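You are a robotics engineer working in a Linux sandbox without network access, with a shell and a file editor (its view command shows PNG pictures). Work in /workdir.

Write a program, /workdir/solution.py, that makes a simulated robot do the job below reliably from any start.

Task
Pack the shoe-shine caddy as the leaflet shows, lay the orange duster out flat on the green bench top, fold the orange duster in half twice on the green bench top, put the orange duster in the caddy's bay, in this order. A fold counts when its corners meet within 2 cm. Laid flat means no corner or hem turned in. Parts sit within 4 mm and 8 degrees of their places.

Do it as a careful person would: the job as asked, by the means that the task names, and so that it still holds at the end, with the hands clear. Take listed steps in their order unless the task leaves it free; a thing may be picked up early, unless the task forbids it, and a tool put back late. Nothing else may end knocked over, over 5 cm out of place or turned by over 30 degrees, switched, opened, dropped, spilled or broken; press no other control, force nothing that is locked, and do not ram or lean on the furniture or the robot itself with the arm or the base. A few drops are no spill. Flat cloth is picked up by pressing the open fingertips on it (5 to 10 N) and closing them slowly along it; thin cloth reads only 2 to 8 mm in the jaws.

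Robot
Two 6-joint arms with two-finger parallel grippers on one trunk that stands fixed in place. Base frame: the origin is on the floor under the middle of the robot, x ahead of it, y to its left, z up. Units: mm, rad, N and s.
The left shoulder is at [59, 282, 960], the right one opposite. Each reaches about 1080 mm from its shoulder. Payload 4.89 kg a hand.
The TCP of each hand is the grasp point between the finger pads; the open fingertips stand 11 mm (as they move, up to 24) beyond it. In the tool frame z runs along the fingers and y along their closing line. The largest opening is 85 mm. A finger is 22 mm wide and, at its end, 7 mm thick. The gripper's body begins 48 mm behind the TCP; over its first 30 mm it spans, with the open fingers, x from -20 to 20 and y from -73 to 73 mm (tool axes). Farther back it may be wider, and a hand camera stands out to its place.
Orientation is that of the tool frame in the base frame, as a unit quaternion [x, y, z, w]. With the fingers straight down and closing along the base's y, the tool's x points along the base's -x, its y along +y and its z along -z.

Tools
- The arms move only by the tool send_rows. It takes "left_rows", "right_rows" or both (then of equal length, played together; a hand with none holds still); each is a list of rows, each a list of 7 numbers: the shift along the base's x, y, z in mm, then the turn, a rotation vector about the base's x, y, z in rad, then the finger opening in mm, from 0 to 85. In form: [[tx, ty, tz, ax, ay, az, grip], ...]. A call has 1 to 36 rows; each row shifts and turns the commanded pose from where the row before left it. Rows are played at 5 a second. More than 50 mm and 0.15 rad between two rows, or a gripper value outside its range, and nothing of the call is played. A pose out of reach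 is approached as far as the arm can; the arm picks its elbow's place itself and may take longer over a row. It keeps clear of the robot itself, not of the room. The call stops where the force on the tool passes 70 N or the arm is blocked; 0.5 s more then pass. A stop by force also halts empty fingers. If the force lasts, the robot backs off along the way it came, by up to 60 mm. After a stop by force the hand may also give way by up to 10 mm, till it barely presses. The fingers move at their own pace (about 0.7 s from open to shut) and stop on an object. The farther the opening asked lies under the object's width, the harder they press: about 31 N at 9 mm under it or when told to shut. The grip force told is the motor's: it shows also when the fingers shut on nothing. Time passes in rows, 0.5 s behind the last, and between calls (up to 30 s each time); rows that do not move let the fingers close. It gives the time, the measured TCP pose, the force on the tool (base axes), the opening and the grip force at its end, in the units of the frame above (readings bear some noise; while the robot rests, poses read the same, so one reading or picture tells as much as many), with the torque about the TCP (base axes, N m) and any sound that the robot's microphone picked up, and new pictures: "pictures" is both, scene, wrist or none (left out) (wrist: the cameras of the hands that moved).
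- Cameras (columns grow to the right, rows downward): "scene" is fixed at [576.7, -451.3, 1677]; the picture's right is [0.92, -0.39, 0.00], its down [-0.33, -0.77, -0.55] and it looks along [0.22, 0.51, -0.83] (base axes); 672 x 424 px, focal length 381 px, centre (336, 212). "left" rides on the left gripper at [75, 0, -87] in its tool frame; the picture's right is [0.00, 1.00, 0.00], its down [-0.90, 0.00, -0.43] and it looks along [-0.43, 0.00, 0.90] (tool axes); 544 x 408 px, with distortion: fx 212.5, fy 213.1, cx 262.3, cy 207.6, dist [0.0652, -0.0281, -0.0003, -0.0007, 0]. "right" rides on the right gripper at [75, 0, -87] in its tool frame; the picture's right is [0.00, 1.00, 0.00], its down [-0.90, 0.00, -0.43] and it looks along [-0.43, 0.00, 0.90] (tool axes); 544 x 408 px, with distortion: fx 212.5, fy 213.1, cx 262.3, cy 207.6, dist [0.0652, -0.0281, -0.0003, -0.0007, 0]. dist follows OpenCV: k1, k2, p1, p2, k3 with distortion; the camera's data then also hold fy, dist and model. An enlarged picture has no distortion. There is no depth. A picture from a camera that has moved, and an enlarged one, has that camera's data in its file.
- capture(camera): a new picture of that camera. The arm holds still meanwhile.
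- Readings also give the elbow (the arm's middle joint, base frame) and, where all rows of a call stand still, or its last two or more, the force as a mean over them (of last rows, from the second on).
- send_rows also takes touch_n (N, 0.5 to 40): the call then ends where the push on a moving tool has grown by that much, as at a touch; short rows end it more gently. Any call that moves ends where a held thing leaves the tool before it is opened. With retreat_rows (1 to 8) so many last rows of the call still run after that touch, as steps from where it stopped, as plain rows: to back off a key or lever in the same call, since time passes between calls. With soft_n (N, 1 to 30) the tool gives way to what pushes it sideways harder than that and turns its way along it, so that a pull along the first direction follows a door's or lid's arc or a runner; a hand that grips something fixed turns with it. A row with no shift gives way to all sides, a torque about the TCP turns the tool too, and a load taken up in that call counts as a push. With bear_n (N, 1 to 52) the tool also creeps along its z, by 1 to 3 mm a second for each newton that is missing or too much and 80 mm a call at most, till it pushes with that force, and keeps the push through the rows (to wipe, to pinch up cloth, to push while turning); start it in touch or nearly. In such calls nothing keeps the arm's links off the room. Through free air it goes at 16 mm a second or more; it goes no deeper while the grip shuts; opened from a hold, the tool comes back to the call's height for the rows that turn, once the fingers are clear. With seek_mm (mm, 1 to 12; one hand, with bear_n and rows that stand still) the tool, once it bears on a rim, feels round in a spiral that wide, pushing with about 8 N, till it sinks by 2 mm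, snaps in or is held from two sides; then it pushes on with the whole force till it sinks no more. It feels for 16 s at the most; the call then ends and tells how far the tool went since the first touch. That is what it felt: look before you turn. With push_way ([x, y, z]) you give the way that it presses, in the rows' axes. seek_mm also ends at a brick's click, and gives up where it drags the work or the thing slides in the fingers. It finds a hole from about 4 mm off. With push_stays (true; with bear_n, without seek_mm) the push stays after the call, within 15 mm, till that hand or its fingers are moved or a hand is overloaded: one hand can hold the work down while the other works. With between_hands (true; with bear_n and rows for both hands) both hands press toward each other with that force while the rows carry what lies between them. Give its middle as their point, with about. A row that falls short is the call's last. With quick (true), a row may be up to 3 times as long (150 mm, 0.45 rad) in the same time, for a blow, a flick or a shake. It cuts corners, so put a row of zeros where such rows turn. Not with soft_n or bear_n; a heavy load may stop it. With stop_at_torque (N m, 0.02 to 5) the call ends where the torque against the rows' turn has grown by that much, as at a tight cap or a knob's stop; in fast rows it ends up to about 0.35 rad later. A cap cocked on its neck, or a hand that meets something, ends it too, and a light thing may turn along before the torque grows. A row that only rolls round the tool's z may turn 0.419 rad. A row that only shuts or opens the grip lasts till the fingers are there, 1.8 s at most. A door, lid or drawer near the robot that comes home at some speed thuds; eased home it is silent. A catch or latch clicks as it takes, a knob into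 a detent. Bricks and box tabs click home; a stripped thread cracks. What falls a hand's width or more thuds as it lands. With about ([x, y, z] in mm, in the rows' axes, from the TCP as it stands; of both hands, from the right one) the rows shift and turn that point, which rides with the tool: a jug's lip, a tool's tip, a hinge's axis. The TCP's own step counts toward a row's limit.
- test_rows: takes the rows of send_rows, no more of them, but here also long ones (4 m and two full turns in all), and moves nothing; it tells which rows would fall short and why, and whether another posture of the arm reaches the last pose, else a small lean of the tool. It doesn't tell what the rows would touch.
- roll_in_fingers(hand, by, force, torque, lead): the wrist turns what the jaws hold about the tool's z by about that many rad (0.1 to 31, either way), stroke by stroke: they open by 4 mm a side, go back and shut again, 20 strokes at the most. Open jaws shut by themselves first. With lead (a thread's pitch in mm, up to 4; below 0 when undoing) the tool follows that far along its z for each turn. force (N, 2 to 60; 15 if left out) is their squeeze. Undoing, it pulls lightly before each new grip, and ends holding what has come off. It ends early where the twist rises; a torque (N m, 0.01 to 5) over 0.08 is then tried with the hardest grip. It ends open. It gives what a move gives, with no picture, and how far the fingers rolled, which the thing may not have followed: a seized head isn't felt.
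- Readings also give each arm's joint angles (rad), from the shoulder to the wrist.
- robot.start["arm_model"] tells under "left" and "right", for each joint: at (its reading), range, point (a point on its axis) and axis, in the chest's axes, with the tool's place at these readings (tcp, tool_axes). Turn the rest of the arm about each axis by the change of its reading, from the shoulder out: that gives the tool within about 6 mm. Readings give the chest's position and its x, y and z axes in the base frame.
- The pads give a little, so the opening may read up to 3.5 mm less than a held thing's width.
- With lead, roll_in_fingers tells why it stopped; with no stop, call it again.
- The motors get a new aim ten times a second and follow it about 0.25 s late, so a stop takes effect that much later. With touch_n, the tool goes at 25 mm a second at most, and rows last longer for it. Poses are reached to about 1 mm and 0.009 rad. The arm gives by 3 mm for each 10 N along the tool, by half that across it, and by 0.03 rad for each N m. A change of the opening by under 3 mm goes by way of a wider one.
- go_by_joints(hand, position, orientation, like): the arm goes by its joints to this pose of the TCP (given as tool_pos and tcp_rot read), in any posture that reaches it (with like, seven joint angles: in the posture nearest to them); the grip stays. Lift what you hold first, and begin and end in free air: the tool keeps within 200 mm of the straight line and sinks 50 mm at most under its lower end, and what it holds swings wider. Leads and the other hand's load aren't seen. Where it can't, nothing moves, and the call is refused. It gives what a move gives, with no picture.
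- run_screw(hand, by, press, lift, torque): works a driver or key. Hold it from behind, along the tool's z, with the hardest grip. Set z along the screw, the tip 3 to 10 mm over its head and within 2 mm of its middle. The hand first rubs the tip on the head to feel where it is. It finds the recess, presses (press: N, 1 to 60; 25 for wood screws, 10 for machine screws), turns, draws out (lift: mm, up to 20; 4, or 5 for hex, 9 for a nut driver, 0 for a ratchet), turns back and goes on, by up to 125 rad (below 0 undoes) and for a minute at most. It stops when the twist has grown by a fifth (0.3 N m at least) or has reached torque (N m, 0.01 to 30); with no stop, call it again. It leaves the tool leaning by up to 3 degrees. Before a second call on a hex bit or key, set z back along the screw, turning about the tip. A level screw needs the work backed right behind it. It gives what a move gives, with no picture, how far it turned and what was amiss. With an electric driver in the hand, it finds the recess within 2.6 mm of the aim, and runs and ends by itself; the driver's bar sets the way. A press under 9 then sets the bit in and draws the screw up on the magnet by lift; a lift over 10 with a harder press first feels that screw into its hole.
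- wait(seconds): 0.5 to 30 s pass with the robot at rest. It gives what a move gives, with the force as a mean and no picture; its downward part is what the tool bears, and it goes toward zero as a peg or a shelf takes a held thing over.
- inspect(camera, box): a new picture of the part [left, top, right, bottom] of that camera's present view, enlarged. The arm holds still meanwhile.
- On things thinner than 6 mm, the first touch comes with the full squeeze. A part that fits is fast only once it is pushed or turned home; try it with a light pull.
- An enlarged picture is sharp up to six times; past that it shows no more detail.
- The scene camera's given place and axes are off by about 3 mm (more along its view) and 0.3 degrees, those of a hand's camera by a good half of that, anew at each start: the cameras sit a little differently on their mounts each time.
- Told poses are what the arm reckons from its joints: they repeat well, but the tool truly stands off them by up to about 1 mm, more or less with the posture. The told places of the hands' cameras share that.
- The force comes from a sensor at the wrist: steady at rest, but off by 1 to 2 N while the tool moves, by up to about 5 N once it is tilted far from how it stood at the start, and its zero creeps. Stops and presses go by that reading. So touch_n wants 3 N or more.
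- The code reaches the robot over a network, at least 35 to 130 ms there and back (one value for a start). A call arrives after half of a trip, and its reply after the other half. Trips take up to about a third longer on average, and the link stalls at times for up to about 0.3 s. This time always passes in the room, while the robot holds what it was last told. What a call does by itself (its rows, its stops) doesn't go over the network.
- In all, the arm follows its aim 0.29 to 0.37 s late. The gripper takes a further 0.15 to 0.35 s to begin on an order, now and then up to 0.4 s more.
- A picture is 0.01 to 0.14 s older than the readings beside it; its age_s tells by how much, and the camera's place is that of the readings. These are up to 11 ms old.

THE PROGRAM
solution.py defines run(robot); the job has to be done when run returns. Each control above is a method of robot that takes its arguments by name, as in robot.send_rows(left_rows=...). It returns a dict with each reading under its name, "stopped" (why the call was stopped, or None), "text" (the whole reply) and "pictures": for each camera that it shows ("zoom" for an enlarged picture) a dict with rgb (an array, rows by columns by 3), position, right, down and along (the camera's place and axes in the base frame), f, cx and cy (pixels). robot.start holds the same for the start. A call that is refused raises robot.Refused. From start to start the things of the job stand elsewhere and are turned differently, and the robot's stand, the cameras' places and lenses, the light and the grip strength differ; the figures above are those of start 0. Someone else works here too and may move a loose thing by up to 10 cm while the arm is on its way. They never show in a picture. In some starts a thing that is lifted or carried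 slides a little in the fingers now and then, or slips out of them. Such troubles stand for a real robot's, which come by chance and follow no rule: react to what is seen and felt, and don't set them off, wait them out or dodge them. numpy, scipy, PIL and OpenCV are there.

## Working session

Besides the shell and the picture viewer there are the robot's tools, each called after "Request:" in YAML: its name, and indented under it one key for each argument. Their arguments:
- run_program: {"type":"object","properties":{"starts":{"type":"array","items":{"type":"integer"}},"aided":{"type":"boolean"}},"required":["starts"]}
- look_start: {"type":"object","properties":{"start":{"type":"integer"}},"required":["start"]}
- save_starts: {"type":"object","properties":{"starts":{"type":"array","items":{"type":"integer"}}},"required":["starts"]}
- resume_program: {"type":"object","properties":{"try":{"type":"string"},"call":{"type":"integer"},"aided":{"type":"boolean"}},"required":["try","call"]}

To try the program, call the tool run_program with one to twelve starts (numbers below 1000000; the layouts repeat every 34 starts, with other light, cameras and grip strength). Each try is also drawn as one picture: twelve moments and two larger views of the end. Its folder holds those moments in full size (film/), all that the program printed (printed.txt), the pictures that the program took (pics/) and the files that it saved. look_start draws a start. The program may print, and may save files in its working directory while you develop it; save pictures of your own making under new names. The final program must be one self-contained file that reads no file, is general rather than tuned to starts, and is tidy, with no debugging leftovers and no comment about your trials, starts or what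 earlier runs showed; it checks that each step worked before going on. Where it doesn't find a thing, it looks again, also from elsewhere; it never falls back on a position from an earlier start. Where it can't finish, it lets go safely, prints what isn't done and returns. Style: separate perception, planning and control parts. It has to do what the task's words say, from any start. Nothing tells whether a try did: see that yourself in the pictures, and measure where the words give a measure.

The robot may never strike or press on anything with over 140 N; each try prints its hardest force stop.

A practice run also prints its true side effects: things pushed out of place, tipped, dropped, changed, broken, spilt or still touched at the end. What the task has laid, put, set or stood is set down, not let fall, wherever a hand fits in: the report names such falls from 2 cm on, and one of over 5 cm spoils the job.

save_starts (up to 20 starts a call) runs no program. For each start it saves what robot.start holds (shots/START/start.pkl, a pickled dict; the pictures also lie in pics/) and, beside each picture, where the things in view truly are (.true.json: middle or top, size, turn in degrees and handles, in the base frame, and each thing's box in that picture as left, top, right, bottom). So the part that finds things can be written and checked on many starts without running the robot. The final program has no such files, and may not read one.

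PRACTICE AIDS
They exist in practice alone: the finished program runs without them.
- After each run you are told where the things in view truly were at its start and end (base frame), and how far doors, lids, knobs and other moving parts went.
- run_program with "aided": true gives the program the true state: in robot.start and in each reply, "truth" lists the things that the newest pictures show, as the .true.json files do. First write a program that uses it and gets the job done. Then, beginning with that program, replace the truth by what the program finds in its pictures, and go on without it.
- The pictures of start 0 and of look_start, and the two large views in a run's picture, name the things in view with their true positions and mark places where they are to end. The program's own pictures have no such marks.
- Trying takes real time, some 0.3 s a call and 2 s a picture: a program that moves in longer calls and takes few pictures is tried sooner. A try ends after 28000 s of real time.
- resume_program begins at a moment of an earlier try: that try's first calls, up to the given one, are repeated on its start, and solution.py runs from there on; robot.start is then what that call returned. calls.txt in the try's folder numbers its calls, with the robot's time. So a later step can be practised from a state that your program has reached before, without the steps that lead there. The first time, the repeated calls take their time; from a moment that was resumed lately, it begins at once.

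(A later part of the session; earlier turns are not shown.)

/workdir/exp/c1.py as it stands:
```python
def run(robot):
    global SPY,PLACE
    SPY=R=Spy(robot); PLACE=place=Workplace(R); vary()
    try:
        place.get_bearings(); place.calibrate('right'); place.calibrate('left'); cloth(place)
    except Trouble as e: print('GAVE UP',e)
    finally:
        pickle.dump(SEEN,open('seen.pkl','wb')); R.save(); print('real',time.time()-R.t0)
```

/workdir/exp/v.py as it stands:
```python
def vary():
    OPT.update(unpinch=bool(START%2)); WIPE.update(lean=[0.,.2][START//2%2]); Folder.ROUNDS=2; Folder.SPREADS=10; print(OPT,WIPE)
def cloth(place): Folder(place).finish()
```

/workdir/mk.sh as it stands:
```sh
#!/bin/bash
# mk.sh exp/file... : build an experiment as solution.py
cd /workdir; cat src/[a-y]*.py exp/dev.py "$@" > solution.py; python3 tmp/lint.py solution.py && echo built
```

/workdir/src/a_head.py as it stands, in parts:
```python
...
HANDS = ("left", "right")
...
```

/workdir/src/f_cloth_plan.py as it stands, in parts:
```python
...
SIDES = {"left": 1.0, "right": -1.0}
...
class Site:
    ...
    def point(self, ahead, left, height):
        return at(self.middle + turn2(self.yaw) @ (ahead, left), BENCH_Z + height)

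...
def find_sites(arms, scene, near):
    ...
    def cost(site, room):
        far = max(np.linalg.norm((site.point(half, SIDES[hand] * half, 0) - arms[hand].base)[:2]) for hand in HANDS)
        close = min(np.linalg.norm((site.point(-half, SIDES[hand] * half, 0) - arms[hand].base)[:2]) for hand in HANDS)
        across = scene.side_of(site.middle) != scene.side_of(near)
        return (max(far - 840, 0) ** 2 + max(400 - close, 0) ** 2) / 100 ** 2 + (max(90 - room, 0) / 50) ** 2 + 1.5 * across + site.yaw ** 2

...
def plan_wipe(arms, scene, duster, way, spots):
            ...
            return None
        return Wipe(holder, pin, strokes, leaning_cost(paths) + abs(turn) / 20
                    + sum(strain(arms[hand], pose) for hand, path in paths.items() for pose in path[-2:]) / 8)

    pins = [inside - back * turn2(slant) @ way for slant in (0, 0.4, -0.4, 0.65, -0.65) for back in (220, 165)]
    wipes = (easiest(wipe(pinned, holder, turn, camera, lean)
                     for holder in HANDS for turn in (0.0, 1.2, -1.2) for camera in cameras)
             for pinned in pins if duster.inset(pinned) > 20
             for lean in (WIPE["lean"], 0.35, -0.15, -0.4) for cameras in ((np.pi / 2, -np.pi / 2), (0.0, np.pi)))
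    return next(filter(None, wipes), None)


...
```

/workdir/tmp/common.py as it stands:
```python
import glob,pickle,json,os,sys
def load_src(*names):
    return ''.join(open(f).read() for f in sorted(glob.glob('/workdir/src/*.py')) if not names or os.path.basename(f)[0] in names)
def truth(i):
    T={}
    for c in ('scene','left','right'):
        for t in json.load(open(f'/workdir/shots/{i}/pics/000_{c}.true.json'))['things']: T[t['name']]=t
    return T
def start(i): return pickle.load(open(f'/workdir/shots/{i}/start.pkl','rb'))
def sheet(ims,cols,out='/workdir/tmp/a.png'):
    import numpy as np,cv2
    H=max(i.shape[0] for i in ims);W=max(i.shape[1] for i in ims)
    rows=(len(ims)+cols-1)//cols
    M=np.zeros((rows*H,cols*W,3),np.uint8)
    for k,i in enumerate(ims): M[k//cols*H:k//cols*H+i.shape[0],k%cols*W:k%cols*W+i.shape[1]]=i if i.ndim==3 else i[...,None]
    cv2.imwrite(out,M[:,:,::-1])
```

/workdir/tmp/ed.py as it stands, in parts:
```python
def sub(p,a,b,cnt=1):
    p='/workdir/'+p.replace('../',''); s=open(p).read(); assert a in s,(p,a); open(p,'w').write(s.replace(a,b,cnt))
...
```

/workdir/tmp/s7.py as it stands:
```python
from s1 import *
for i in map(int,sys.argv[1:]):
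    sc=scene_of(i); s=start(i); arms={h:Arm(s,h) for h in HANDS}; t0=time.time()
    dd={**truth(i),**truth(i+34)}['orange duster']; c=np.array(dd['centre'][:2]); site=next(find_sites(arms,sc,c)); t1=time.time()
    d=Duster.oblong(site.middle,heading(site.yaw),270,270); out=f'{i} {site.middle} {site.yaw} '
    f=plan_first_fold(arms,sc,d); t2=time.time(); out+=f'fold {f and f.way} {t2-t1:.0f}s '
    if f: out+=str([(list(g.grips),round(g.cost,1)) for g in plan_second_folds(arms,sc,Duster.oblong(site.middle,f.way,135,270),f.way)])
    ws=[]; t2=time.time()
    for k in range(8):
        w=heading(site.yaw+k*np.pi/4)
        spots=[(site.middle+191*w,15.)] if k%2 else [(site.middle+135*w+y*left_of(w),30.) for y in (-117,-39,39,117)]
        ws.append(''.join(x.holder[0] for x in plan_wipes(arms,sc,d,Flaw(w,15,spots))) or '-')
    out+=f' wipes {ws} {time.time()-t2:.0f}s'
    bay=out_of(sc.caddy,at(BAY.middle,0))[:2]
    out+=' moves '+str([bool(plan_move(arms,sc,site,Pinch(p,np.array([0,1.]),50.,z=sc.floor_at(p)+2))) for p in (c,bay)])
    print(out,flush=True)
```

```bash
cd /workdir; sed -i 's/for lean in (WIPE\["lean"\], 0.35, -0.15, -0.4)/for lean in (WIPE["lean"], 0.0, 0.35, -0.3)/' src/f_cloth_plan.py; cd tmp; python3 s7.py 6 12 | sed 's/np.float64//g'; cd ..;  ./mk.sh exp/c0.py exp/v.py exp/c1.py
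```

```text
6 [510. 390.] -0.25 fold [ 0.97 -0.25] 0s [(['left'], (0.6)), (['left'], (0.6))] wipes ['r', 'r', 'r', 'r', 'llrr', 'r', 'l', 'l'] 8s moves [True, True]
12 [460. 390.] 0.0 fold [1. 0.] 0s [(['left'], (0.6)), (['left'], (0.6))] wipes ['r', 'r', 'r', 'r', '-', 'r', 'l', 'l'] 16s moves [True, True]
built
```

```bash
cd /workdir/tmp; python3 - <<'E'
from ed import *
f='src/f_cloth_plan.py'
sub(f,'''        close = min(np.linalg.norm((site.point(-half, SIDES[hand] * half, 0) - arms[hand].base)[:2]) for hand in HANDS)
''','''        close = min(np.linalg.norm((site.point(-half, y, 0) - arm.base)[:2]) for arm in arms.values() for y in (-half, 0, half))
''')
sub(f,'''        return (max(far - 840, 0) ** 2 + max(400 - close, 0) ** 2) / 100 ** 2 + (max(90 - room, 0) / 50) ** 2 + 1.5 * across + site.yaw ** 2''','''        return ((max(far - 840, 0) / 100) ** 2 + (max(370 - close, 0) / 50) ** 2 + (max(90 - room, 0) / 50) ** 2
                + 1.5 * across + site.yaw ** 2)''')
E
(timeout 500 python3 s7.py 1 6 9 > o1.txt 2>&1 &  timeout 500 python3 s7.py 12 4  > o2.txt 2>&1; wait); cat o1.txt o2.txt | sed 's/np.float64//g'; cd ..;  ./mk.sh exp/c0.py exp/v.py exp/c1.py
```

```text
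1 [560. 340.] -0.25 fold [-0.97  0.25] 1s [(['left'], (0.6)), (['left'], (0.6))] wipes ['r', 'r', 'r', 'r', 'r', 'l', 'l', 'l'] 1s moves [True, True]
6 [510. 365.] 0.0 fold [1. 0.] 0s [(['left'], (0.6)), (['left'], (0.6))] wipes ['rlrr', 'r', 'r', 'r', 'rrll', 'l', 'l', 'l'] 10s moves [True, True]
9 [560. 365.] -0.25 fold [-0.97  0.25] 1s [(['left'], (0.6)), (['left'], (0.6))] wipes ['r', 'r', 'r', 'r', 'l', 'l', 'l', 'l'] 1s moves [True, True]
12 [ 560. -335.] 0.25 fold [-0.97 -0.25] 1s [(['left'], (0.6)), (['right'], (0.6))] wipes ['l', 'r', 'r', 'r', 'l', 'l', 'l', 'l'] 1s moves [True, True]
4 [585. 365.] -0.25 fold [-0.97  0.25] 0s [(['left'], (0.6)), (['left'], (0.6))] wipes ['r', 'r', 'r', 'r', 'l', 'l', 'l', 'l'] 1s moves [True, True]
built
```

```bash
cd /workdir; sed -i 's/ROUNDS=2; Folder.SPREADS=10/ROUNDS=1; Folder.SPREADS=9/' exp/v.py; ./mk.sh exp/c0.py exp/v.py exp/c1.py
```

```text
built
```

Request:
run_program:
  starts: [1,2,3,4,5,6,7,9,10,11,13,14]
  aided: true

```text
start 1: the program ran to its end; ended at 442 s after 174 calls; force stops 0; side effects: none; picture: runs/064_start1/film.png
truly, at the start (base frame, mm): black wax tin middle [677.0, -275.0, 753.0], turned 169.0 degrees; brown wax tin middle [339.0, -584.0, 753.0], turned 58.0 degrees; cream wax tin middle [659.0, -384.0, 753.0], turned 124.0 degrees; black dauber middle [540.0, -263.0, 768.0], turned -1.0 degrees; brown dauber middle [447.0, -262.0, 768.0], turned -107.0 degrees; cream dauber middle [614.0, -275.0, 768.0], turned 22.0 degrees; blue cream pot middle [555.0, -454.0, 763.0], turned -143.0 degrees; red cream pot middle [333.0, -419.0, 763.0], turned -132.0 degrees; black buffing brush middle [359.0, -297.0, 758.0], turned 46.0 degrees; brown buffing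 brush middle [423.0, -402.0, 758.0], turned 7.0 degrees; orange duster middle [448.0, 146.0, 758.0], its own corners [[555.0, 169.0, 784.0], [494.0, 78.0, 742.0], [459.0, 98.0, 761.0], [400.0, 259.0, 747.0]], 30% lying open; green bench top top [630.0, 0.0, 740.0], turned -90.0 degrees; caddy's bay top [402.0, -110.0, 752.0], turned -90.0 degrees; shoe-shine caddy middle [495.0, -110.0, 758.0], turned -90.0 degrees; leaflet middle [841.0, -80.0, 873.0], turned -87.0 degrees
truly, at the end (base frame, mm): black wax tin middle [677.0, -275.0, 753.0], turned 169.0 degrees; brown wax tin middle [339.0, -584.0, 753.0], turned 58.0 degrees; cream wax tin middle [659.0, -384.0, 753.0], turned 124.0 degrees; black dauber middle [540.0, -263.0, 768.0], turned -1.0 degrees; brown dauber middle [447.0, -262.0, 768.0], turned -107.0 degrees; cream dauber middle [614.0, -275.0, 768.0], turned 22.0 degrees; blue cream pot middle [555.0, -454.0, 763.0], turned -143.0 degrees; red cream pot middle [333.0, -419.0, 763.0], turned -132.0 degrees; black buffing brush middle [359.0, -297.0, 758.0], turned 46.0 degrees; brown buffing brush middle [423.0, -402.0, 758.0], turned 7.0 degrees; orange duster middle [530.0, 318.0, 742.0], its own corners [[483.0, 474.0, 745.0], [415.0, 209.0, 750.0], [594.0, 158.0, 741.0], [665.0, 424.0, 741.0]], 83% lying open; green bench top top [630.0, 0.0, 740.0], turned -90.0 degrees; caddy's bay top [402.0, -110.0, 752.0], turned -90.0 degrees; shoe-shine caddy middle [495.0, -110.0, 758.0], turned -90.0 degrees

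start 2: the program ran to its end; ended at 580 s after 234 calls; force stops 0; side effects: none; picture: runs/064_start2/film.png
truly, at the start (base frame, mm): black wax tin middle [794.0, -361.0, 753.0], turned -137.0 degrees; brown wax tin middle [656.0, -253.0, 753.0], turned -10.0 degrees; cream wax tin middle [1048.0, -280.0, 753.0], turned -107.0 degrees; black dauber middle [892.0, -260.0, 768.0], turned 122.0 degrees; brown dauber middle [695.0, -320.0, 768.0], turned 143.0 degrees; cream dauber middle [676.0, -435.0, 768.0], turned 160.0 degrees; blue cream pot middle [750.0, -489.0, 763.0], turned -116.0 degrees; red cream pot middle [625.0, -330.0, 763.0], turned 87.0 degrees; black buffing brush middle [774.0, -265.0, 758.0], turned 3.0 degrees; brown buffing brush middle [920.0, -412.0, 758.0], turned 37.0 degrees; orange duster middle [789.0, 240.0, 755.0], its own corners [[868.0, 308.0, 745.0], [863.0, 229.0, 741.0], [800.0, 120.0, 774.0], [672.0, 299.0, 745.0]], 37% lying open; green bench top top [930.0, 100.0, 740.0], turned -90.0 degrees; caddy's bay top [702.0, -10.0, 752.0], turned -90.0 degrees; shoe-shine caddy middle [795.0, -10.0, 758.0], turned -90.0 degrees
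truly, at the end (base frame, mm): black wax tin middle [794.0, -361.0, 753.0], turned -137.0 degrees; brown wax tin middle [656.0, -253.0, 753.0], turned -10.0 degrees; cream wax tin middle [1048.0, -280.0, 753.0], turned -107.0 degrees; black dauber middle [892.0, -260.0, 768.0], turned 122.0 degrees; brown dauber middle [695.0, -320.0, 768.0], turned 143.0 degrees; cream dauber middle [676.0, -435.0, 768.0], turned 160.0 degrees; blue cream pot middle [750.0, -489.0, 763.0], turned -116.0 degrees; red cream pot middle [625.0, -330.0, 763.0], turned 87.0 degrees; black buffing brush middle [774.0, -265.0, 758.0], turned 3.0 degrees; brown buffing brush middle [920.0, -412.0, 758.0], turned 37.0 degrees; orange duster middle [801.0, 392.0, 747.0], its own corners [[835.0, 267.0, 758.0], [944.0, 402.0, 741.0], [879.0, 356.0, 757.0], [748.0, 387.0, 754.0]], 47% lying open; green bench top top [930.0, 100.0, 740.0], turned -90.0 degrees; caddy's bay top [702.0, -10.0, 752.0], turned -90.0 degrees; shoe-shine caddy middle [795.0, -10.0, 758.0], turned -90.0 degrees

start 3: the program ran to its end; ended at 368 s after 169 calls; force stops 0; side effects: none; picture: runs/064_start3/film.png
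truly, at the start (base frame, mm): black wax tin middle [530.0, -331.0, 753.0], turned -113.0 degrees; brown wax tin middle [490.0, -243.0, 753.0], turned -152.0 degrees; cream wax tin middle [780.0, -351.0, 753.0], turned -39.0 degrees; black dauber middle [510.0, -400.0, 768.0], turned -33.0 degrees; brown dauber middle [599.0, -345.0, 768.0], turned 76.0 degrees; cream dauber middle [649.0, -280.0, 768.0], turned -24.0 degrees; blue cream pot middle [874.0, -359.0, 763.0], turned 9.0 degrees; red cream pot middle [531.0, -493.0, 763.0], turned 97.0 degrees; black buffing brush middle [811.0, -261.0, 758.0], turned 173.0 degrees; brown buffing brush middle [662.0, -496.0, 758.0], turned 102.0 degrees; orange duster middle [575.0, 273.0, 760.0], its own corners [[664.0, 312.0, 752.0], [645.0, 230.0, 742.0], [611.0, 241.0, 766.0], [478.0, 357.0, 741.0]], 28% lying open; green bench top top [780.0, 50.0, 740.0], turned -90.0 degrees; caddy's bay top [552.0, -60.0, 752.0], turned -90.0 degrees; shoe-shine caddy middle [645.0, -60.0, 758.0], turned -90.0 degrees
truly, at the end (base frame, mm): black wax tin middle [530.0, -331.0, 753.0], turned -113.0 degrees; brown wax tin middle [490.0, -243.0, 753.0], turned -152.0 degrees; cream wax tin middle [780.0, -351.0, 753.0], turned -39.0 degrees; black dauber middle [510.0, -400.0, 768.0], turned -33.0 degrees; brown dauber middle [599.0, -345.0, 768.0], turned 76.0 degrees; cream dauber middle [649.0, -280.0, 768.0], turned -24.0 degrees; blue cream pot middle [874.0, -359.0, 763.0], turned 9.0 degrees; red cream pot middle [531.0, -493.0, 763.0], turned 97.0 degrees; black buffing brush middle [811.0, -261.0, 758.0], turned 173.0 degrees; brown buffing brush middle [662.0, -496.0, 758.0], turned 102.0 degrees; orange duster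 middle [574.0, 268.0, 749.0], its own corners [[576.0, 364.0, 741.0], [611.0, 176.0, 741.0], [611.0, 169.0, 741.0], [614.0, 189.0, 762.0]], 29% lying open; green bench top top [780.0, 50.0, 740.0], turned -90.0 degrees; caddy's bay top [552.0, -60.0, 752.0], turned -90.0 degrees

start 4: the program ran to its end; ended at 558 s after 233 calls; force stops 0; side effects: none; picture: runs/064_start4/film.png
truly, at the start (base frame, mm): black wax tin middle [537.0, -234.0, 753.0], turned -76.0 degrees; brown wax tin middle [432.0, -182.0, 753.0], turned -95.0 degrees; cream wax tin middle [706.0, -188.0, 753.0], turned -79.0 degrees; black dauber middle [473.0, -276.0, 768.0], turned 114.0 degrees; brown dauber middle [429.0, -257.0, 768.0], turned 0.0 degrees; cream dauber middle [871.0, -229.0, 768.0], turned 145.0 degrees; blue cream pot middle [538.0, -308.0, 763.0], turned 33.0 degrees; red cream pot middle [456.0, -363.0, 763.0], turned -6.0 degrees; black buffing brush middle [798.0, -309.0, 758.0], turned -176.0 degrees; brown buffing brush middle [572.0, -427.0, 758.0], turned 36.0 degrees; orange duster middle [626.0, 339.0, 758.0], its own corners [[654.0, 450.0, 741.0], [696.0, 309.0, 748.0], [659.0, 290.0, 766.0], [533.0, 413.0, 746.0]], 30% lying open; green bench top top [730.0, 100.0, 740.0], turned -90.0 degrees; caddy's bay top [502.0, -10.0, 752.0], turned -90.0 degrees; shoe-shine caddy middle [595.0, -10.0, 758.0], turned -90.0 degrees
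truly, at the end (base frame, mm): black wax tin middle [537.0, -234.0, 753.0], turned -76.0 degrees; brown wax tin middle [432.0, -182.0, 753.0], turned -95.0 degrees; cream wax tin middle [706.0, -188.0, 753.0], turned -79.0 degrees; black dauber middle [473.0, -276.0, 768.0], turned 114.0 degrees; brown dauber middle [429.0, -257.0, 768.0], turned 0.0 degrees; cream dauber middle [871.0, -229.0, 768.0], turned 145.0 degrees; blue cream pot middle [538.0, -308.0, 763.0], turned 33.0 degrees; black buffing brush middle [798.0, -309.0, 758.0], turned -176.0 degrees; brown buffing brush middle [572.0, -427.0, 758.0], turned 36.0 degrees; orange duster middle [496.0, -2.0, 766.0], its own corners [[550.0, -51.0, 753.0], [560.0, -48.0, 753.0], [546.0, -90.0, 759.0], [449.0, 109.0, 779.0]], 31% lying open; green bench top top [730.0, 100.0, 740.0], turned -90.0 degrees; caddy's bay top [502.0, -10.0, 752.0], turned -90.0 degrees; shoe-shine caddy middle [595.0, -10.0, 758.0], turned -90.0 degrees

start 5: the program ran to its end; ended at 243 s after 93 calls; force stops 0; side effects: none; picture: runs/064_start5/film.png
truly, at the start (base frame, mm): black wax tin middle [740.0, -289.0, 753.0], turned 111.0 degrees; brown wax tin middle [632.0, -232.0, 753.0], turned 25.0 degrees; cream wax tin middle [612.0, -493.0, 753.0], turned 99.0 degrees; black dauber middle [674.0, -336.0, 768.0], turned 60.0 degrees; brown dauber middle [764.0, -492.0, 768.0], turned -91.0 degrees; cream dauber middle [735.0, -379.0, 768.0], turned -154.0 degrees; blue cream pot middle [852.0, -232.0, 763.0], turned 149.0 degrees; red cream pot middle [542.0, -401.0, 763.0], turned -84.0 degrees; black buffing brush middle [618.0, -370.0, 758.0], turned -85.0 degrees; brown buffing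 brush middle [945.0, -427.0, 758.0], turned 100.0 degrees; orange duster middle [729.0, 315.0, 752.0], its own corners [[827.0, 405.0, 741.0], [786.0, 268.0, 741.0], [663.0, 199.0, 750.0], [670.0, 431.0, 745.0]], 44% lying open; green bench top top [880.0, 50.0, 740.0], turned -90.0 degrees; caddy's bay top [652.0, -60.0, 752.0], turned -90.0 degrees; shoe-shine caddy middle [745.0, -60.0, 758.0], turned -90.0 degrees
truly, at the end (base frame, mm): black wax tin middle [740.0, -289.0, 753.0], turned 111.0 degrees; brown wax tin middle [632.0, -232.0, 753.0], turned 25.0 degrees; cream wax tin middle [612.0, -493.0, 753.0], turned 99.0 degrees; black dauber middle [674.0, -336.0, 768.0], turned 60.0 degrees; brown dauber middle [764.0, -492.0, 768.0], turned -91.0 degrees; cream dauber middle [735.0, -379.0, 768.0], turned -154.0 degrees; blue cream pot middle [852.0, -232.0, 763.0], turned 149.0 degrees; red cream pot middle [542.0, -401.0, 763.0], turned -84.0 degrees; black buffing brush middle [618.0, -370.0, 758.0], turned -85.0 degrees; brown buffing brush middle [945.0, -427.0, 758.0], turned 100.0 degrees; orange duster middle [739.0, 327.0, 744.0], its own corners [[924.0, 379.0, 741.0], [771.0, 150.0, 744.0], [592.0, 256.0, 746.0], [679.0, 501.0, 742.0]], 89% lying open; green bench top top [880.0, 50.0, 740.0], turned -90.0 degrees; caddy's bay top [652.0, -60.0, 752.0], turned -90.0 degrees; shoe-shine caddy middle [745.0, -60.0, 758.0], turned -90.0 degrees; leaflet middle [1061.0, -21.0, 873.0], turned -89.0 degrees

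start 6: the program ran to its end; ended at 364 s after 152 calls; force stops 0; side effects: none; picture: runs/064_start6/film.png
truly, at the start (base frame, mm): black wax tin middle [541.0, -407.0, 753.0], turned 0.0 degrees; brown wax tin middle [321.0, -197.0, 753.0], turned -96.0 degrees; cream wax tin middle [453.0, -200.0, 753.0], turned 91.0 degrees; black dauber middle [378.0, -348.0, 768.0], turned -117.0 degrees; brown dauber middle [462.0, -143.0, 768.0], turned 77.0 degrees; cream dauber middle [436.0, -319.0, 768.0], turned -95.0 degrees; red cream pot middle [378.0, -288.0, 763.0], turned 116.0 degrees; black buffing brush middle [673.0, -194.0, 758.0], turned -9.0 degrees; brown buffing brush middle [601.0, -296.0, 758.0], turned 10.0 degrees; orange duster middle [396.0, 398.0, 759.0], its own corners [[453.0, 488.0, 749.0], [436.0, 341.0, 742.0], [419.0, 346.0, 741.0], [330.0, 493.0, 741.0]], 26% lying open; green bench top top [580.0, 150.0, 740.0], turned -90.0 degrees; caddy's bay top [352.0, 40.0, 752.0], turned -90.0 degrees; leaflet middle [798.0, 157.0, 873.0], turned -91.0 degrees; shoe-shine caddy middle [445.0, 40.0, 758.0], turned -90.0 degrees
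truly, at the end (base frame, mm): black wax tin middle [541.0, -407.0, 753.0], turned 0.0 degrees; brown wax tin middle [321.0, -197.0, 753.0], turned -96.0 degrees; cream wax tin middle [453.0, -200.0, 753.0], turned 91.0 degrees; black dauber middle [378.0, -348.0, 768.0], turned -117.0 degrees; brown dauber middle [462.0, -143.0, 768.0], turned 77.0 degrees; cream dauber middle [436.0, -319.0, 768.0], turned -95.0 degrees; blue cream pot middle [248.0, -230.0, 763.0], turned 117.0 degrees; red cream pot middle [378.0, -288.0, 763.0], turned 116.0 degrees; black buffing brush middle [673.0, -194.0, 758.0], turned -9.0 degrees; brown buffing brush middle [601.0, -296.0, 758.0], turned 10.0 degrees; orange duster middle [527.0, 341.0, 746.0], its own corners [[472.0, 214.0, 743.0], [466.0, 472.0, 746.0], [464.0, 463.0, 741.0], [484.0, 244.0, 756.0]], 44% lying open; green bench top top [580.0, 150.0, 740.0], turned -90.0 degrees; caddy's bay top [352.0, 40.0, 752.0], turned -90.0 degrees; leaflet middle [798.0, 157.0, 873.0], turned -91.0 degrees; shoe-shine caddy middle [445.0, 40.0, 758.0], turned -90.0 degrees

start 7: the program ran to its end; ended at 589 s after 254 calls; force stops 0; side effects: none; picture: runs/064_start7/film.png
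truly, at the start (base frame, mm): black wax tin middle [837.0, -463.0, 753.0], turned -159.0 degrees; brown wax tin middle [562.0, -348.0, 753.0], turned -112.0 degrees; cream wax tin middle [734.0, -258.0, 753.0], turned 116.0 degrees; black dauber middle [832.0, -368.0, 768.0], turned 126.0 degrees; brown dauber middle [544.0, -481.0, 768.0], turned -160.0 degrees; cream dauber middle [617.0, -239.0, 768.0], turned 125.0 degrees; blue cream pot middle [700.0, -456.0, 763.0], turned 93.0 degrees; red cream pot middle [538.0, -425.0, 763.0], turned 82.0 degrees; black buffing brush middle [820.0, -282.0, 758.0], turned -72.0 degrees; brown buffing brush middle [895.0, -339.0, 758.0], turned -90.0 degrees; orange duster middle [666.0, 179.0, 759.0], its own corners [[754.0, 207.0, 745.0], [728.0, 145.0, 742.0], [691.0, 134.0, 754.0], [583.0, 270.0, 750.0]], 30% lying open; green bench top top [830.0, 50.0, 740.0], turned -90.0 degrees; caddy's bay top [602.0, -60.0, 752.0], turned -90.0 degrees; shoe-shine caddy middle [695.0, -60.0, 758.0], turned -90.0 degrees
truly, at the end (base frame, mm): black wax tin middle [837.0, -463.0, 753.0], turned -159.0 degrees; brown wax tin middle [562.0, -348.0, 753.0], turned -112.0 degrees; cream wax tin middle [734.0, -258.0, 753.0], turned 116.0 degrees; black dauber middle [832.0, -368.0, 768.0], turned 126.0 degrees; brown dauber middle [544.0, -481.0, 768.0], turned -160.0 degrees; cream dauber middle [617.0, -239.0, 768.0], turned 125.0 degrees; blue cream pot middle [700.0, -456.0, 763.0], turned 93.0 degrees; red cream pot middle [538.0, -425.0, 763.0], turned 82.0 degrees; black buffing brush middle [820.0, -282.0, 758.0], turned -72.0 degrees; brown buffing brush middle [895.0, -339.0, 758.0], turned -90.0 degrees; orange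 duster middle [643.0, 318.0, 757.0], its own corners [[570.0, 308.0, 757.0], [556.0, 392.0, 745.0], [631.0, 412.0, 741.0], [686.0, 242.0, 753.0]], 30% lying open; green bench top top [830.0, 50.0, 740.0], turned -90.0 degrees; caddy's bay top [602.0, -60.0, 752.0], turned -90.0 degrees; shoe-shine caddy middle [695.0, -60.0, 758.0], turned -90.0 degrees

start 9: the program ran to its end; ended at 446 s after 185 calls; force stops 0; side effects: none; picture: runs/064_start9/film.png
truly, at the start (base frame, mm): black wax tin middle [546.0, -185.0, 753.0], turned -19.0 degrees; brown wax tin middle [401.0, -226.0, 753.0], turned -3.0 degrees; cream wax tin middle [392.0, -349.0, 753.0], turned -175.0 degrees; black dauber middle [556.0, -292.0, 768.0], turned -146.0 degrees; brown dauber middle [363.0, -470.0, 768.0], turned 45.0 degrees; cream dauber middle [355.0, -418.0, 768.0], turned 136.0 degrees; blue cream pot middle [501.0, -452.0, 763.0], turned -22.0 degrees; red cream pot middle [304.0, -349.0, 763.0], turned -15.0 degrees; black buffing brush middle [659.0, -194.0, 758.0], turned 90.0 degrees; brown buffing brush middle [658.0, -369.0, 758.0], turned 150.0 degrees; orange duster middle [512.0, 252.0, 758.0], its own corners [[578.0, 350.0, 768.0], [575.0, 195.0, 741.0], [539.0, 190.0, 741.0], [408.0, 297.0, 755.0]], 29% lying open; green bench top top [630.0, 100.0, 740.0], turned -90.0 degrees; caddy's bay top [402.0, -10.0, 752.0], turned -90.0 degrees; leaflet middle [839.0, -85.0, 873.0], turned -80.0 degrees; shoe-shine caddy middle [495.0, -10.0, 758.0], turned -90.0 degrees
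truly, at the end (base frame, mm): black wax tin middle [546.0, -185.0, 753.0], turned -19.0 degrees; brown wax tin middle [401.0, -226.0, 753.0], turned -3.0 degrees; cream wax tin middle [392.0, -349.0, 753.0], turned -175.0 degrees; black dauber middle [556.0, -292.0, 768.0], turned -146.0 degrees; brown dauber middle [363.0, -470.0, 768.0], turned 45.0 degrees; cream dauber middle [355.0, -418.0, 768.0], turned 136.0 degrees; blue cream pot middle [501.0, -452.0, 763.0], turned -22.0 degrees; red cream pot middle [304.0, -349.0, 763.0], turned -15.0 degrees; black buffing brush middle [659.0, -194.0, 758.0], turned 90.0 degrees; brown buffing brush middle [658.0, -369.0, 758.0], turned 150.0 degrees; orange duster middle [534.0, 410.0, 745.0], its own corners [[441.0, 281.0, 746.0], [438.0, 315.0, 753.0], [535.0, 567.0, 741.0], [522.0, 526.0, 741.0]], 50% lying open; green bench top top [630.0, 100.0, 740.0], turned -90.0 degrees; caddy's bay top [402.0, -10.0, 752.0], turned -90.0 degrees

start 10: the program ran to its end; ended at 620 s after 277 calls; force stops 0; side effects: none; picture: runs/064_start10/film.png
truly, at the start (base frame, mm): black wax tin middle [805.0, -442.0, 753.0], turned 154.0 degrees; brown wax tin middle [693.0, -393.0, 753.0], turned 144.0 degrees; cream wax tin middle [698.0, -171.0, 753.0], turned 87.0 degrees; black dauber middle [673.0, -299.0, 768.0], turned 36.0 degrees; brown dauber middle [613.0, -183.0, 768.0], turned 88.0 degrees; cream dauber middle [884.0, -366.0, 768.0], turned 140.0 degrees; blue cream pot middle [558.0, -225.0, 763.0], turned -58.0 degrees; red cream pot middle [620.0, -315.0, 763.0], turned -85.0 degrees; black buffing brush middle [796.0, -203.0, 758.0], turned -148.0 degrees; brown buffing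 brush middle [771.0, -303.0, 758.0], turned -15.0 degrees; orange duster middle [632.0, 310.0, 759.0], its own corners [[712.0, 373.0, 754.0], [700.0, 288.0, 753.0], [634.0, 184.0, 744.0], [522.0, 362.0, 748.0]], 34% lying open; green bench top top [830.0, 100.0, 740.0], turned -90.0 degrees; caddy's bay top [602.0, -10.0, 752.0], turned -90.0 degrees; shoe-shine caddy middle [695.0, -10.0, 758.0], turned -90.0 degrees
truly, at the end (base frame, mm): black wax tin middle [805.0, -442.0, 753.0], turned 154.0 degrees; brown wax tin middle [693.0, -393.0, 753.0], turned 144.0 degrees; cream wax tin middle [698.0, -171.0, 753.0], turned 87.0 degrees; black dauber middle [673.0, -299.0, 768.0], turned 36.0 degrees; brown dauber middle [613.0, -183.0, 768.0], turned 88.0 degrees; cream dauber middle [884.0, -366.0, 768.0], turned 140.0 degrees; blue cream pot middle [558.0, -225.0, 763.0], turned -58.0 degrees; red cream pot middle [620.0, -315.0, 763.0], turned -85.0 degrees; black buffing brush middle [796.0, -203.0, 758.0], turned -148.0 degrees; brown buffing brush middle [771.0, -303.0, 758.0], turned -15.0 degrees; orange duster middle [704.0, 487.0, 757.0], its own corners [[774.0, 451.0, 741.0], [771.0, 573.0, 746.0], [691.0, 403.0, 756.0], [744.0, 391.0, 748.0]], 29% lying open; green bench top top [830.0, 100.0, 740.0], turned -90.0 degrees; caddy's bay top [602.0, -10.0, 752.0], turned -90.0 degrees

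start 11: the program ran to its end; ended at 680 s after 284 calls; force stops 1, the hardest at 74 N; side effects: none; picture: runs/064_start11/film.png
truly, at the start (base frame, mm): black wax tin middle [813.0, -287.0, 753.0], turned 88.0 degrees; brown wax tin middle [756.0, -409.0, 753.0], turned 71.0 degrees; cream wax tin middle [889.0, -453.0, 753.0], turned 163.0 degrees; black dauber middle [678.0, -552.0, 768.0], turned 163.0 degrees; brown dauber middle [677.0, -342.0, 768.0], turned -52.0 degrees; cream dauber middle [713.0, -487.0, 768.0], turned 85.0 degrees; blue cream pot middle [837.0, -375.0, 763.0], turned -173.0 degrees; red cream pot middle [761.0, -508.0, 763.0], turned 84.0 degrees; black buffing brush middle [949.0, -285.0, 758.0], turned 31.0 degrees; brown buffing brush middle [1066.0, -384.0, 758.0], turned 42.0 degrees; orange duster middle [775.0, 155.0, 757.0], its own corners [[875.0, 199.0, 761.0], [830.0, 110.0, 745.0], [753.0, 41.0, 746.0], [697.0, 244.0, 748.0]], 33% lying open; green bench top top [980.0, 0.0, 740.0], turned -90.0 degrees; caddy's bay top [752.0, -110.0, 752.0], turned -90.0 degrees
truly, at the end (base frame, mm): black wax tin middle [813.0, -287.0, 753.0], turned 88.0 degrees; brown wax tin middle [756.0, -409.0, 753.0], turned 71.0 degrees; cream wax tin middle [889.0, -453.0, 753.0], turned 163.0 degrees; black dauber middle [678.0, -552.0, 768.0], turned 163.0 degrees; brown dauber middle [677.0, -342.0, 768.0], turned -52.0 degrees; cream dauber middle [713.0, -487.0, 768.0], turned 85.0 degrees; blue cream pot middle [837.0, -375.0, 763.0], turned -173.0 degrees; red cream pot middle [761.0, -508.0, 763.0], turned 84.0 degrees; black buffing brush middle [949.0, -285.0, 758.0], turned 31.0 degrees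; brown buffing brush middle [1066.0, -384.0, 758.0], turned 42.0 degrees; orange duster middle [751.0, 266.0, 751.0], its own corners [[667.0, 399.0, 765.0], [754.0, 188.0, 741.0], [761.0, 268.0, 772.0], [808.0, 213.0, 748.0]], 29% lying open; green bench top top [980.0, 0.0, 740.0], turned -90.0 degrees; caddy's bay top [752.0, -110.0, 752.0], turned -90.0 degrees; shoe-shine caddy middle [845.0, -110.0, 758.0], turned -90.0 degrees

start 13: the program ran to its end; ended at 464 s after 186 calls; force stops 0; side effects: none; picture: runs/064_start13/film.png
truly, at the start (base frame, mm): black wax tin middle [998.0, -140.0, 753.0], turned 164.0 degrees; brown wax tin middle [629.0, -208.0, 753.0], turned 65.0 degrees; cream wax tin middle [742.0, -139.0, 753.0], turned -25.0 degrees; black dauber middle [685.0, -322.0, 768.0], turned 161.0 degrees; brown dauber middle [775.0, -295.0, 768.0], turned -158.0 degrees; cream dauber middle [640.0, -319.0, 768.0], turned -84.0 degrees; blue cream pot middle [735.0, -218.0, 763.0], turned -39.0 degrees; red cream pot middle [829.0, -398.0, 763.0], turned -79.0 degrees; black buffing brush middle [816.0, -186.0, 758.0], turned -84.0 degrees; brown buffing brush middle [636.0, -122.0, 758.0], turned 4.0 degrees; orange duster middle [786.0, 364.0, 753.0], its own corners [[884.0, 463.0, 741.0], [845.0, 318.0, 741.0], [694.0, 244.0, 741.0], [721.0, 478.0, 748.0]], 46% lying open; green bench top top [930.0, 150.0, 740.0], turned -90.0 degrees; caddy's bay top [702.0, 40.0, 752.0], turned -90.0 degrees; shoe-shine caddy middle [795.0, 40.0, 758.0], turned -90.0 degrees
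truly, at the end (base frame, mm): black wax tin middle [998.0, -140.0, 753.0], turned 164.0 degrees; brown wax tin middle [654.0, -197.0, 753.0], turned 61.0 degrees; cream wax tin middle [749.0, -135.0, 753.0], turned -23.0 degrees; black dauber middle [649.0, -394.0, 752.0], turned -58.0 degrees; brown dauber middle [675.0, -357.0, 752.0], turned -75.0 degrees; cream dauber middle [636.0, -313.0, 768.0], turned -73.0 degrees; blue cream pot middle [716.0, -265.0, 763.0], turned -57.0 degrees; red cream pot middle [835.0, -401.0, 763.0], turned -75.0 degrees; black buffing brush middle [800.0, -219.0, 758.0], turned -97.0 degrees; brown buffing brush middle [636.0, -122.0, 758.0], turned 4.0 degrees; orange duster middle [743.0, -322.0, 758.0], its own corners [[792.0, -394.0, 745.0], [702.0, -307.0, 767.0], [870.0, -338.0, 748.0], [765.0, -293.0, 757.0]], 27% lying open; green bench top top [930.0, 150.0, 740.0], turned -90.0 degrees; caddy's bay top [702.0, 40.0, 752.0], turned -90.0 degrees; shoe-shine caddy middle [795.0, 40.0, 758.0], turned -90.0 degrees

start 14: the program ran to its end; ended at 1004 s after 452 calls; force stops 1, the hardest at 70 N; side effects: none; picture: runs/064_start14/film.png
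truly, at the start (base frame, mm): black wax tin middle [772.0, -452.0, 753.0], turned 7.0 degrees; brown wax tin middle [766.0, -220.0, 753.0], turned 71.0 degrees; cream wax tin middle [607.0, -198.0, 753.0], turned 31.0 degrees; black dauber middle [727.0, -289.0, 768.0], turned -101.0 degrees; brown dauber middle [872.0, -284.0, 768.0], turned -83.0 degrees; cream dauber middle [853.0, -212.0, 768.0], turned -161.0 degrees; blue cream pot middle [654.0, -440.0, 763.0], turned -34.0 degrees; red cream pot middle [626.0, -353.0, 763.0], turned -97.0 degrees; black buffing brush middle [611.0, -279.0, 758.0], turned -179.0 degrees; brown buffing brush middle [828.0, -356.0, 758.0], turned 14.0 degrees; orange duster middle [736.0, 262.0, 757.0], its own corners [[823.0, 265.0, 753.0], [790.0, 205.0, 742.0], [697.0, 152.0, 743.0], [683.0, 374.0, 747.0]], 36% lying open; green bench top top [880.0, 100.0, 740.0], turned -90.0 degrees; caddy's bay top [652.0, -10.0, 752.0], turned -90.0 degrees; shoe-shine caddy middle [745.0, -10.0, 758.0], turned -90.0 degrees
truly, at the end (base frame, mm): black wax tin middle [772.0, -452.0, 753.0], turned 7.0 degrees; brown wax tin middle [766.0, -220.0, 753.0], turned 71.0 degrees; cream wax tin middle [607.0, -198.0, 753.0], turned 31.0 degrees; black dauber middle [727.0, -289.0, 768.0], turned -101.0 degrees; brown dauber middle [872.0, -284.0, 768.0], turned -83.0 degrees; cream dauber middle [853.0, -212.0, 768.0], turned -161.0 degrees; blue cream pot middle [654.0, -440.0, 763.0], turned -34.0 degrees; red cream pot middle [626.0, -353.0, 763.0], turned -97.0 degrees; black buffing brush middle [611.0, -279.0, 758.0], turned -179.0 degrees; brown buffing brush middle [828.0, -356.0, 758.0], turned 14.0 degrees; orange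 duster middle [635.0, 456.0, 746.0], its own corners [[733.0, 405.0, 769.0], [578.0, 335.0, 741.0], [497.0, 493.0, 681.0], [686.0, 605.0, 749.0]], 66% lying open; green bench top top [880.0, 100.0, 740.0], turned -90.0 degrees; caddy's bay top [653.0, -9.0, 752.0], turned -90.0 degrees; shoe-shine caddy middle [746.0, -9.0, 758.0], turned -90.0 degrees
```

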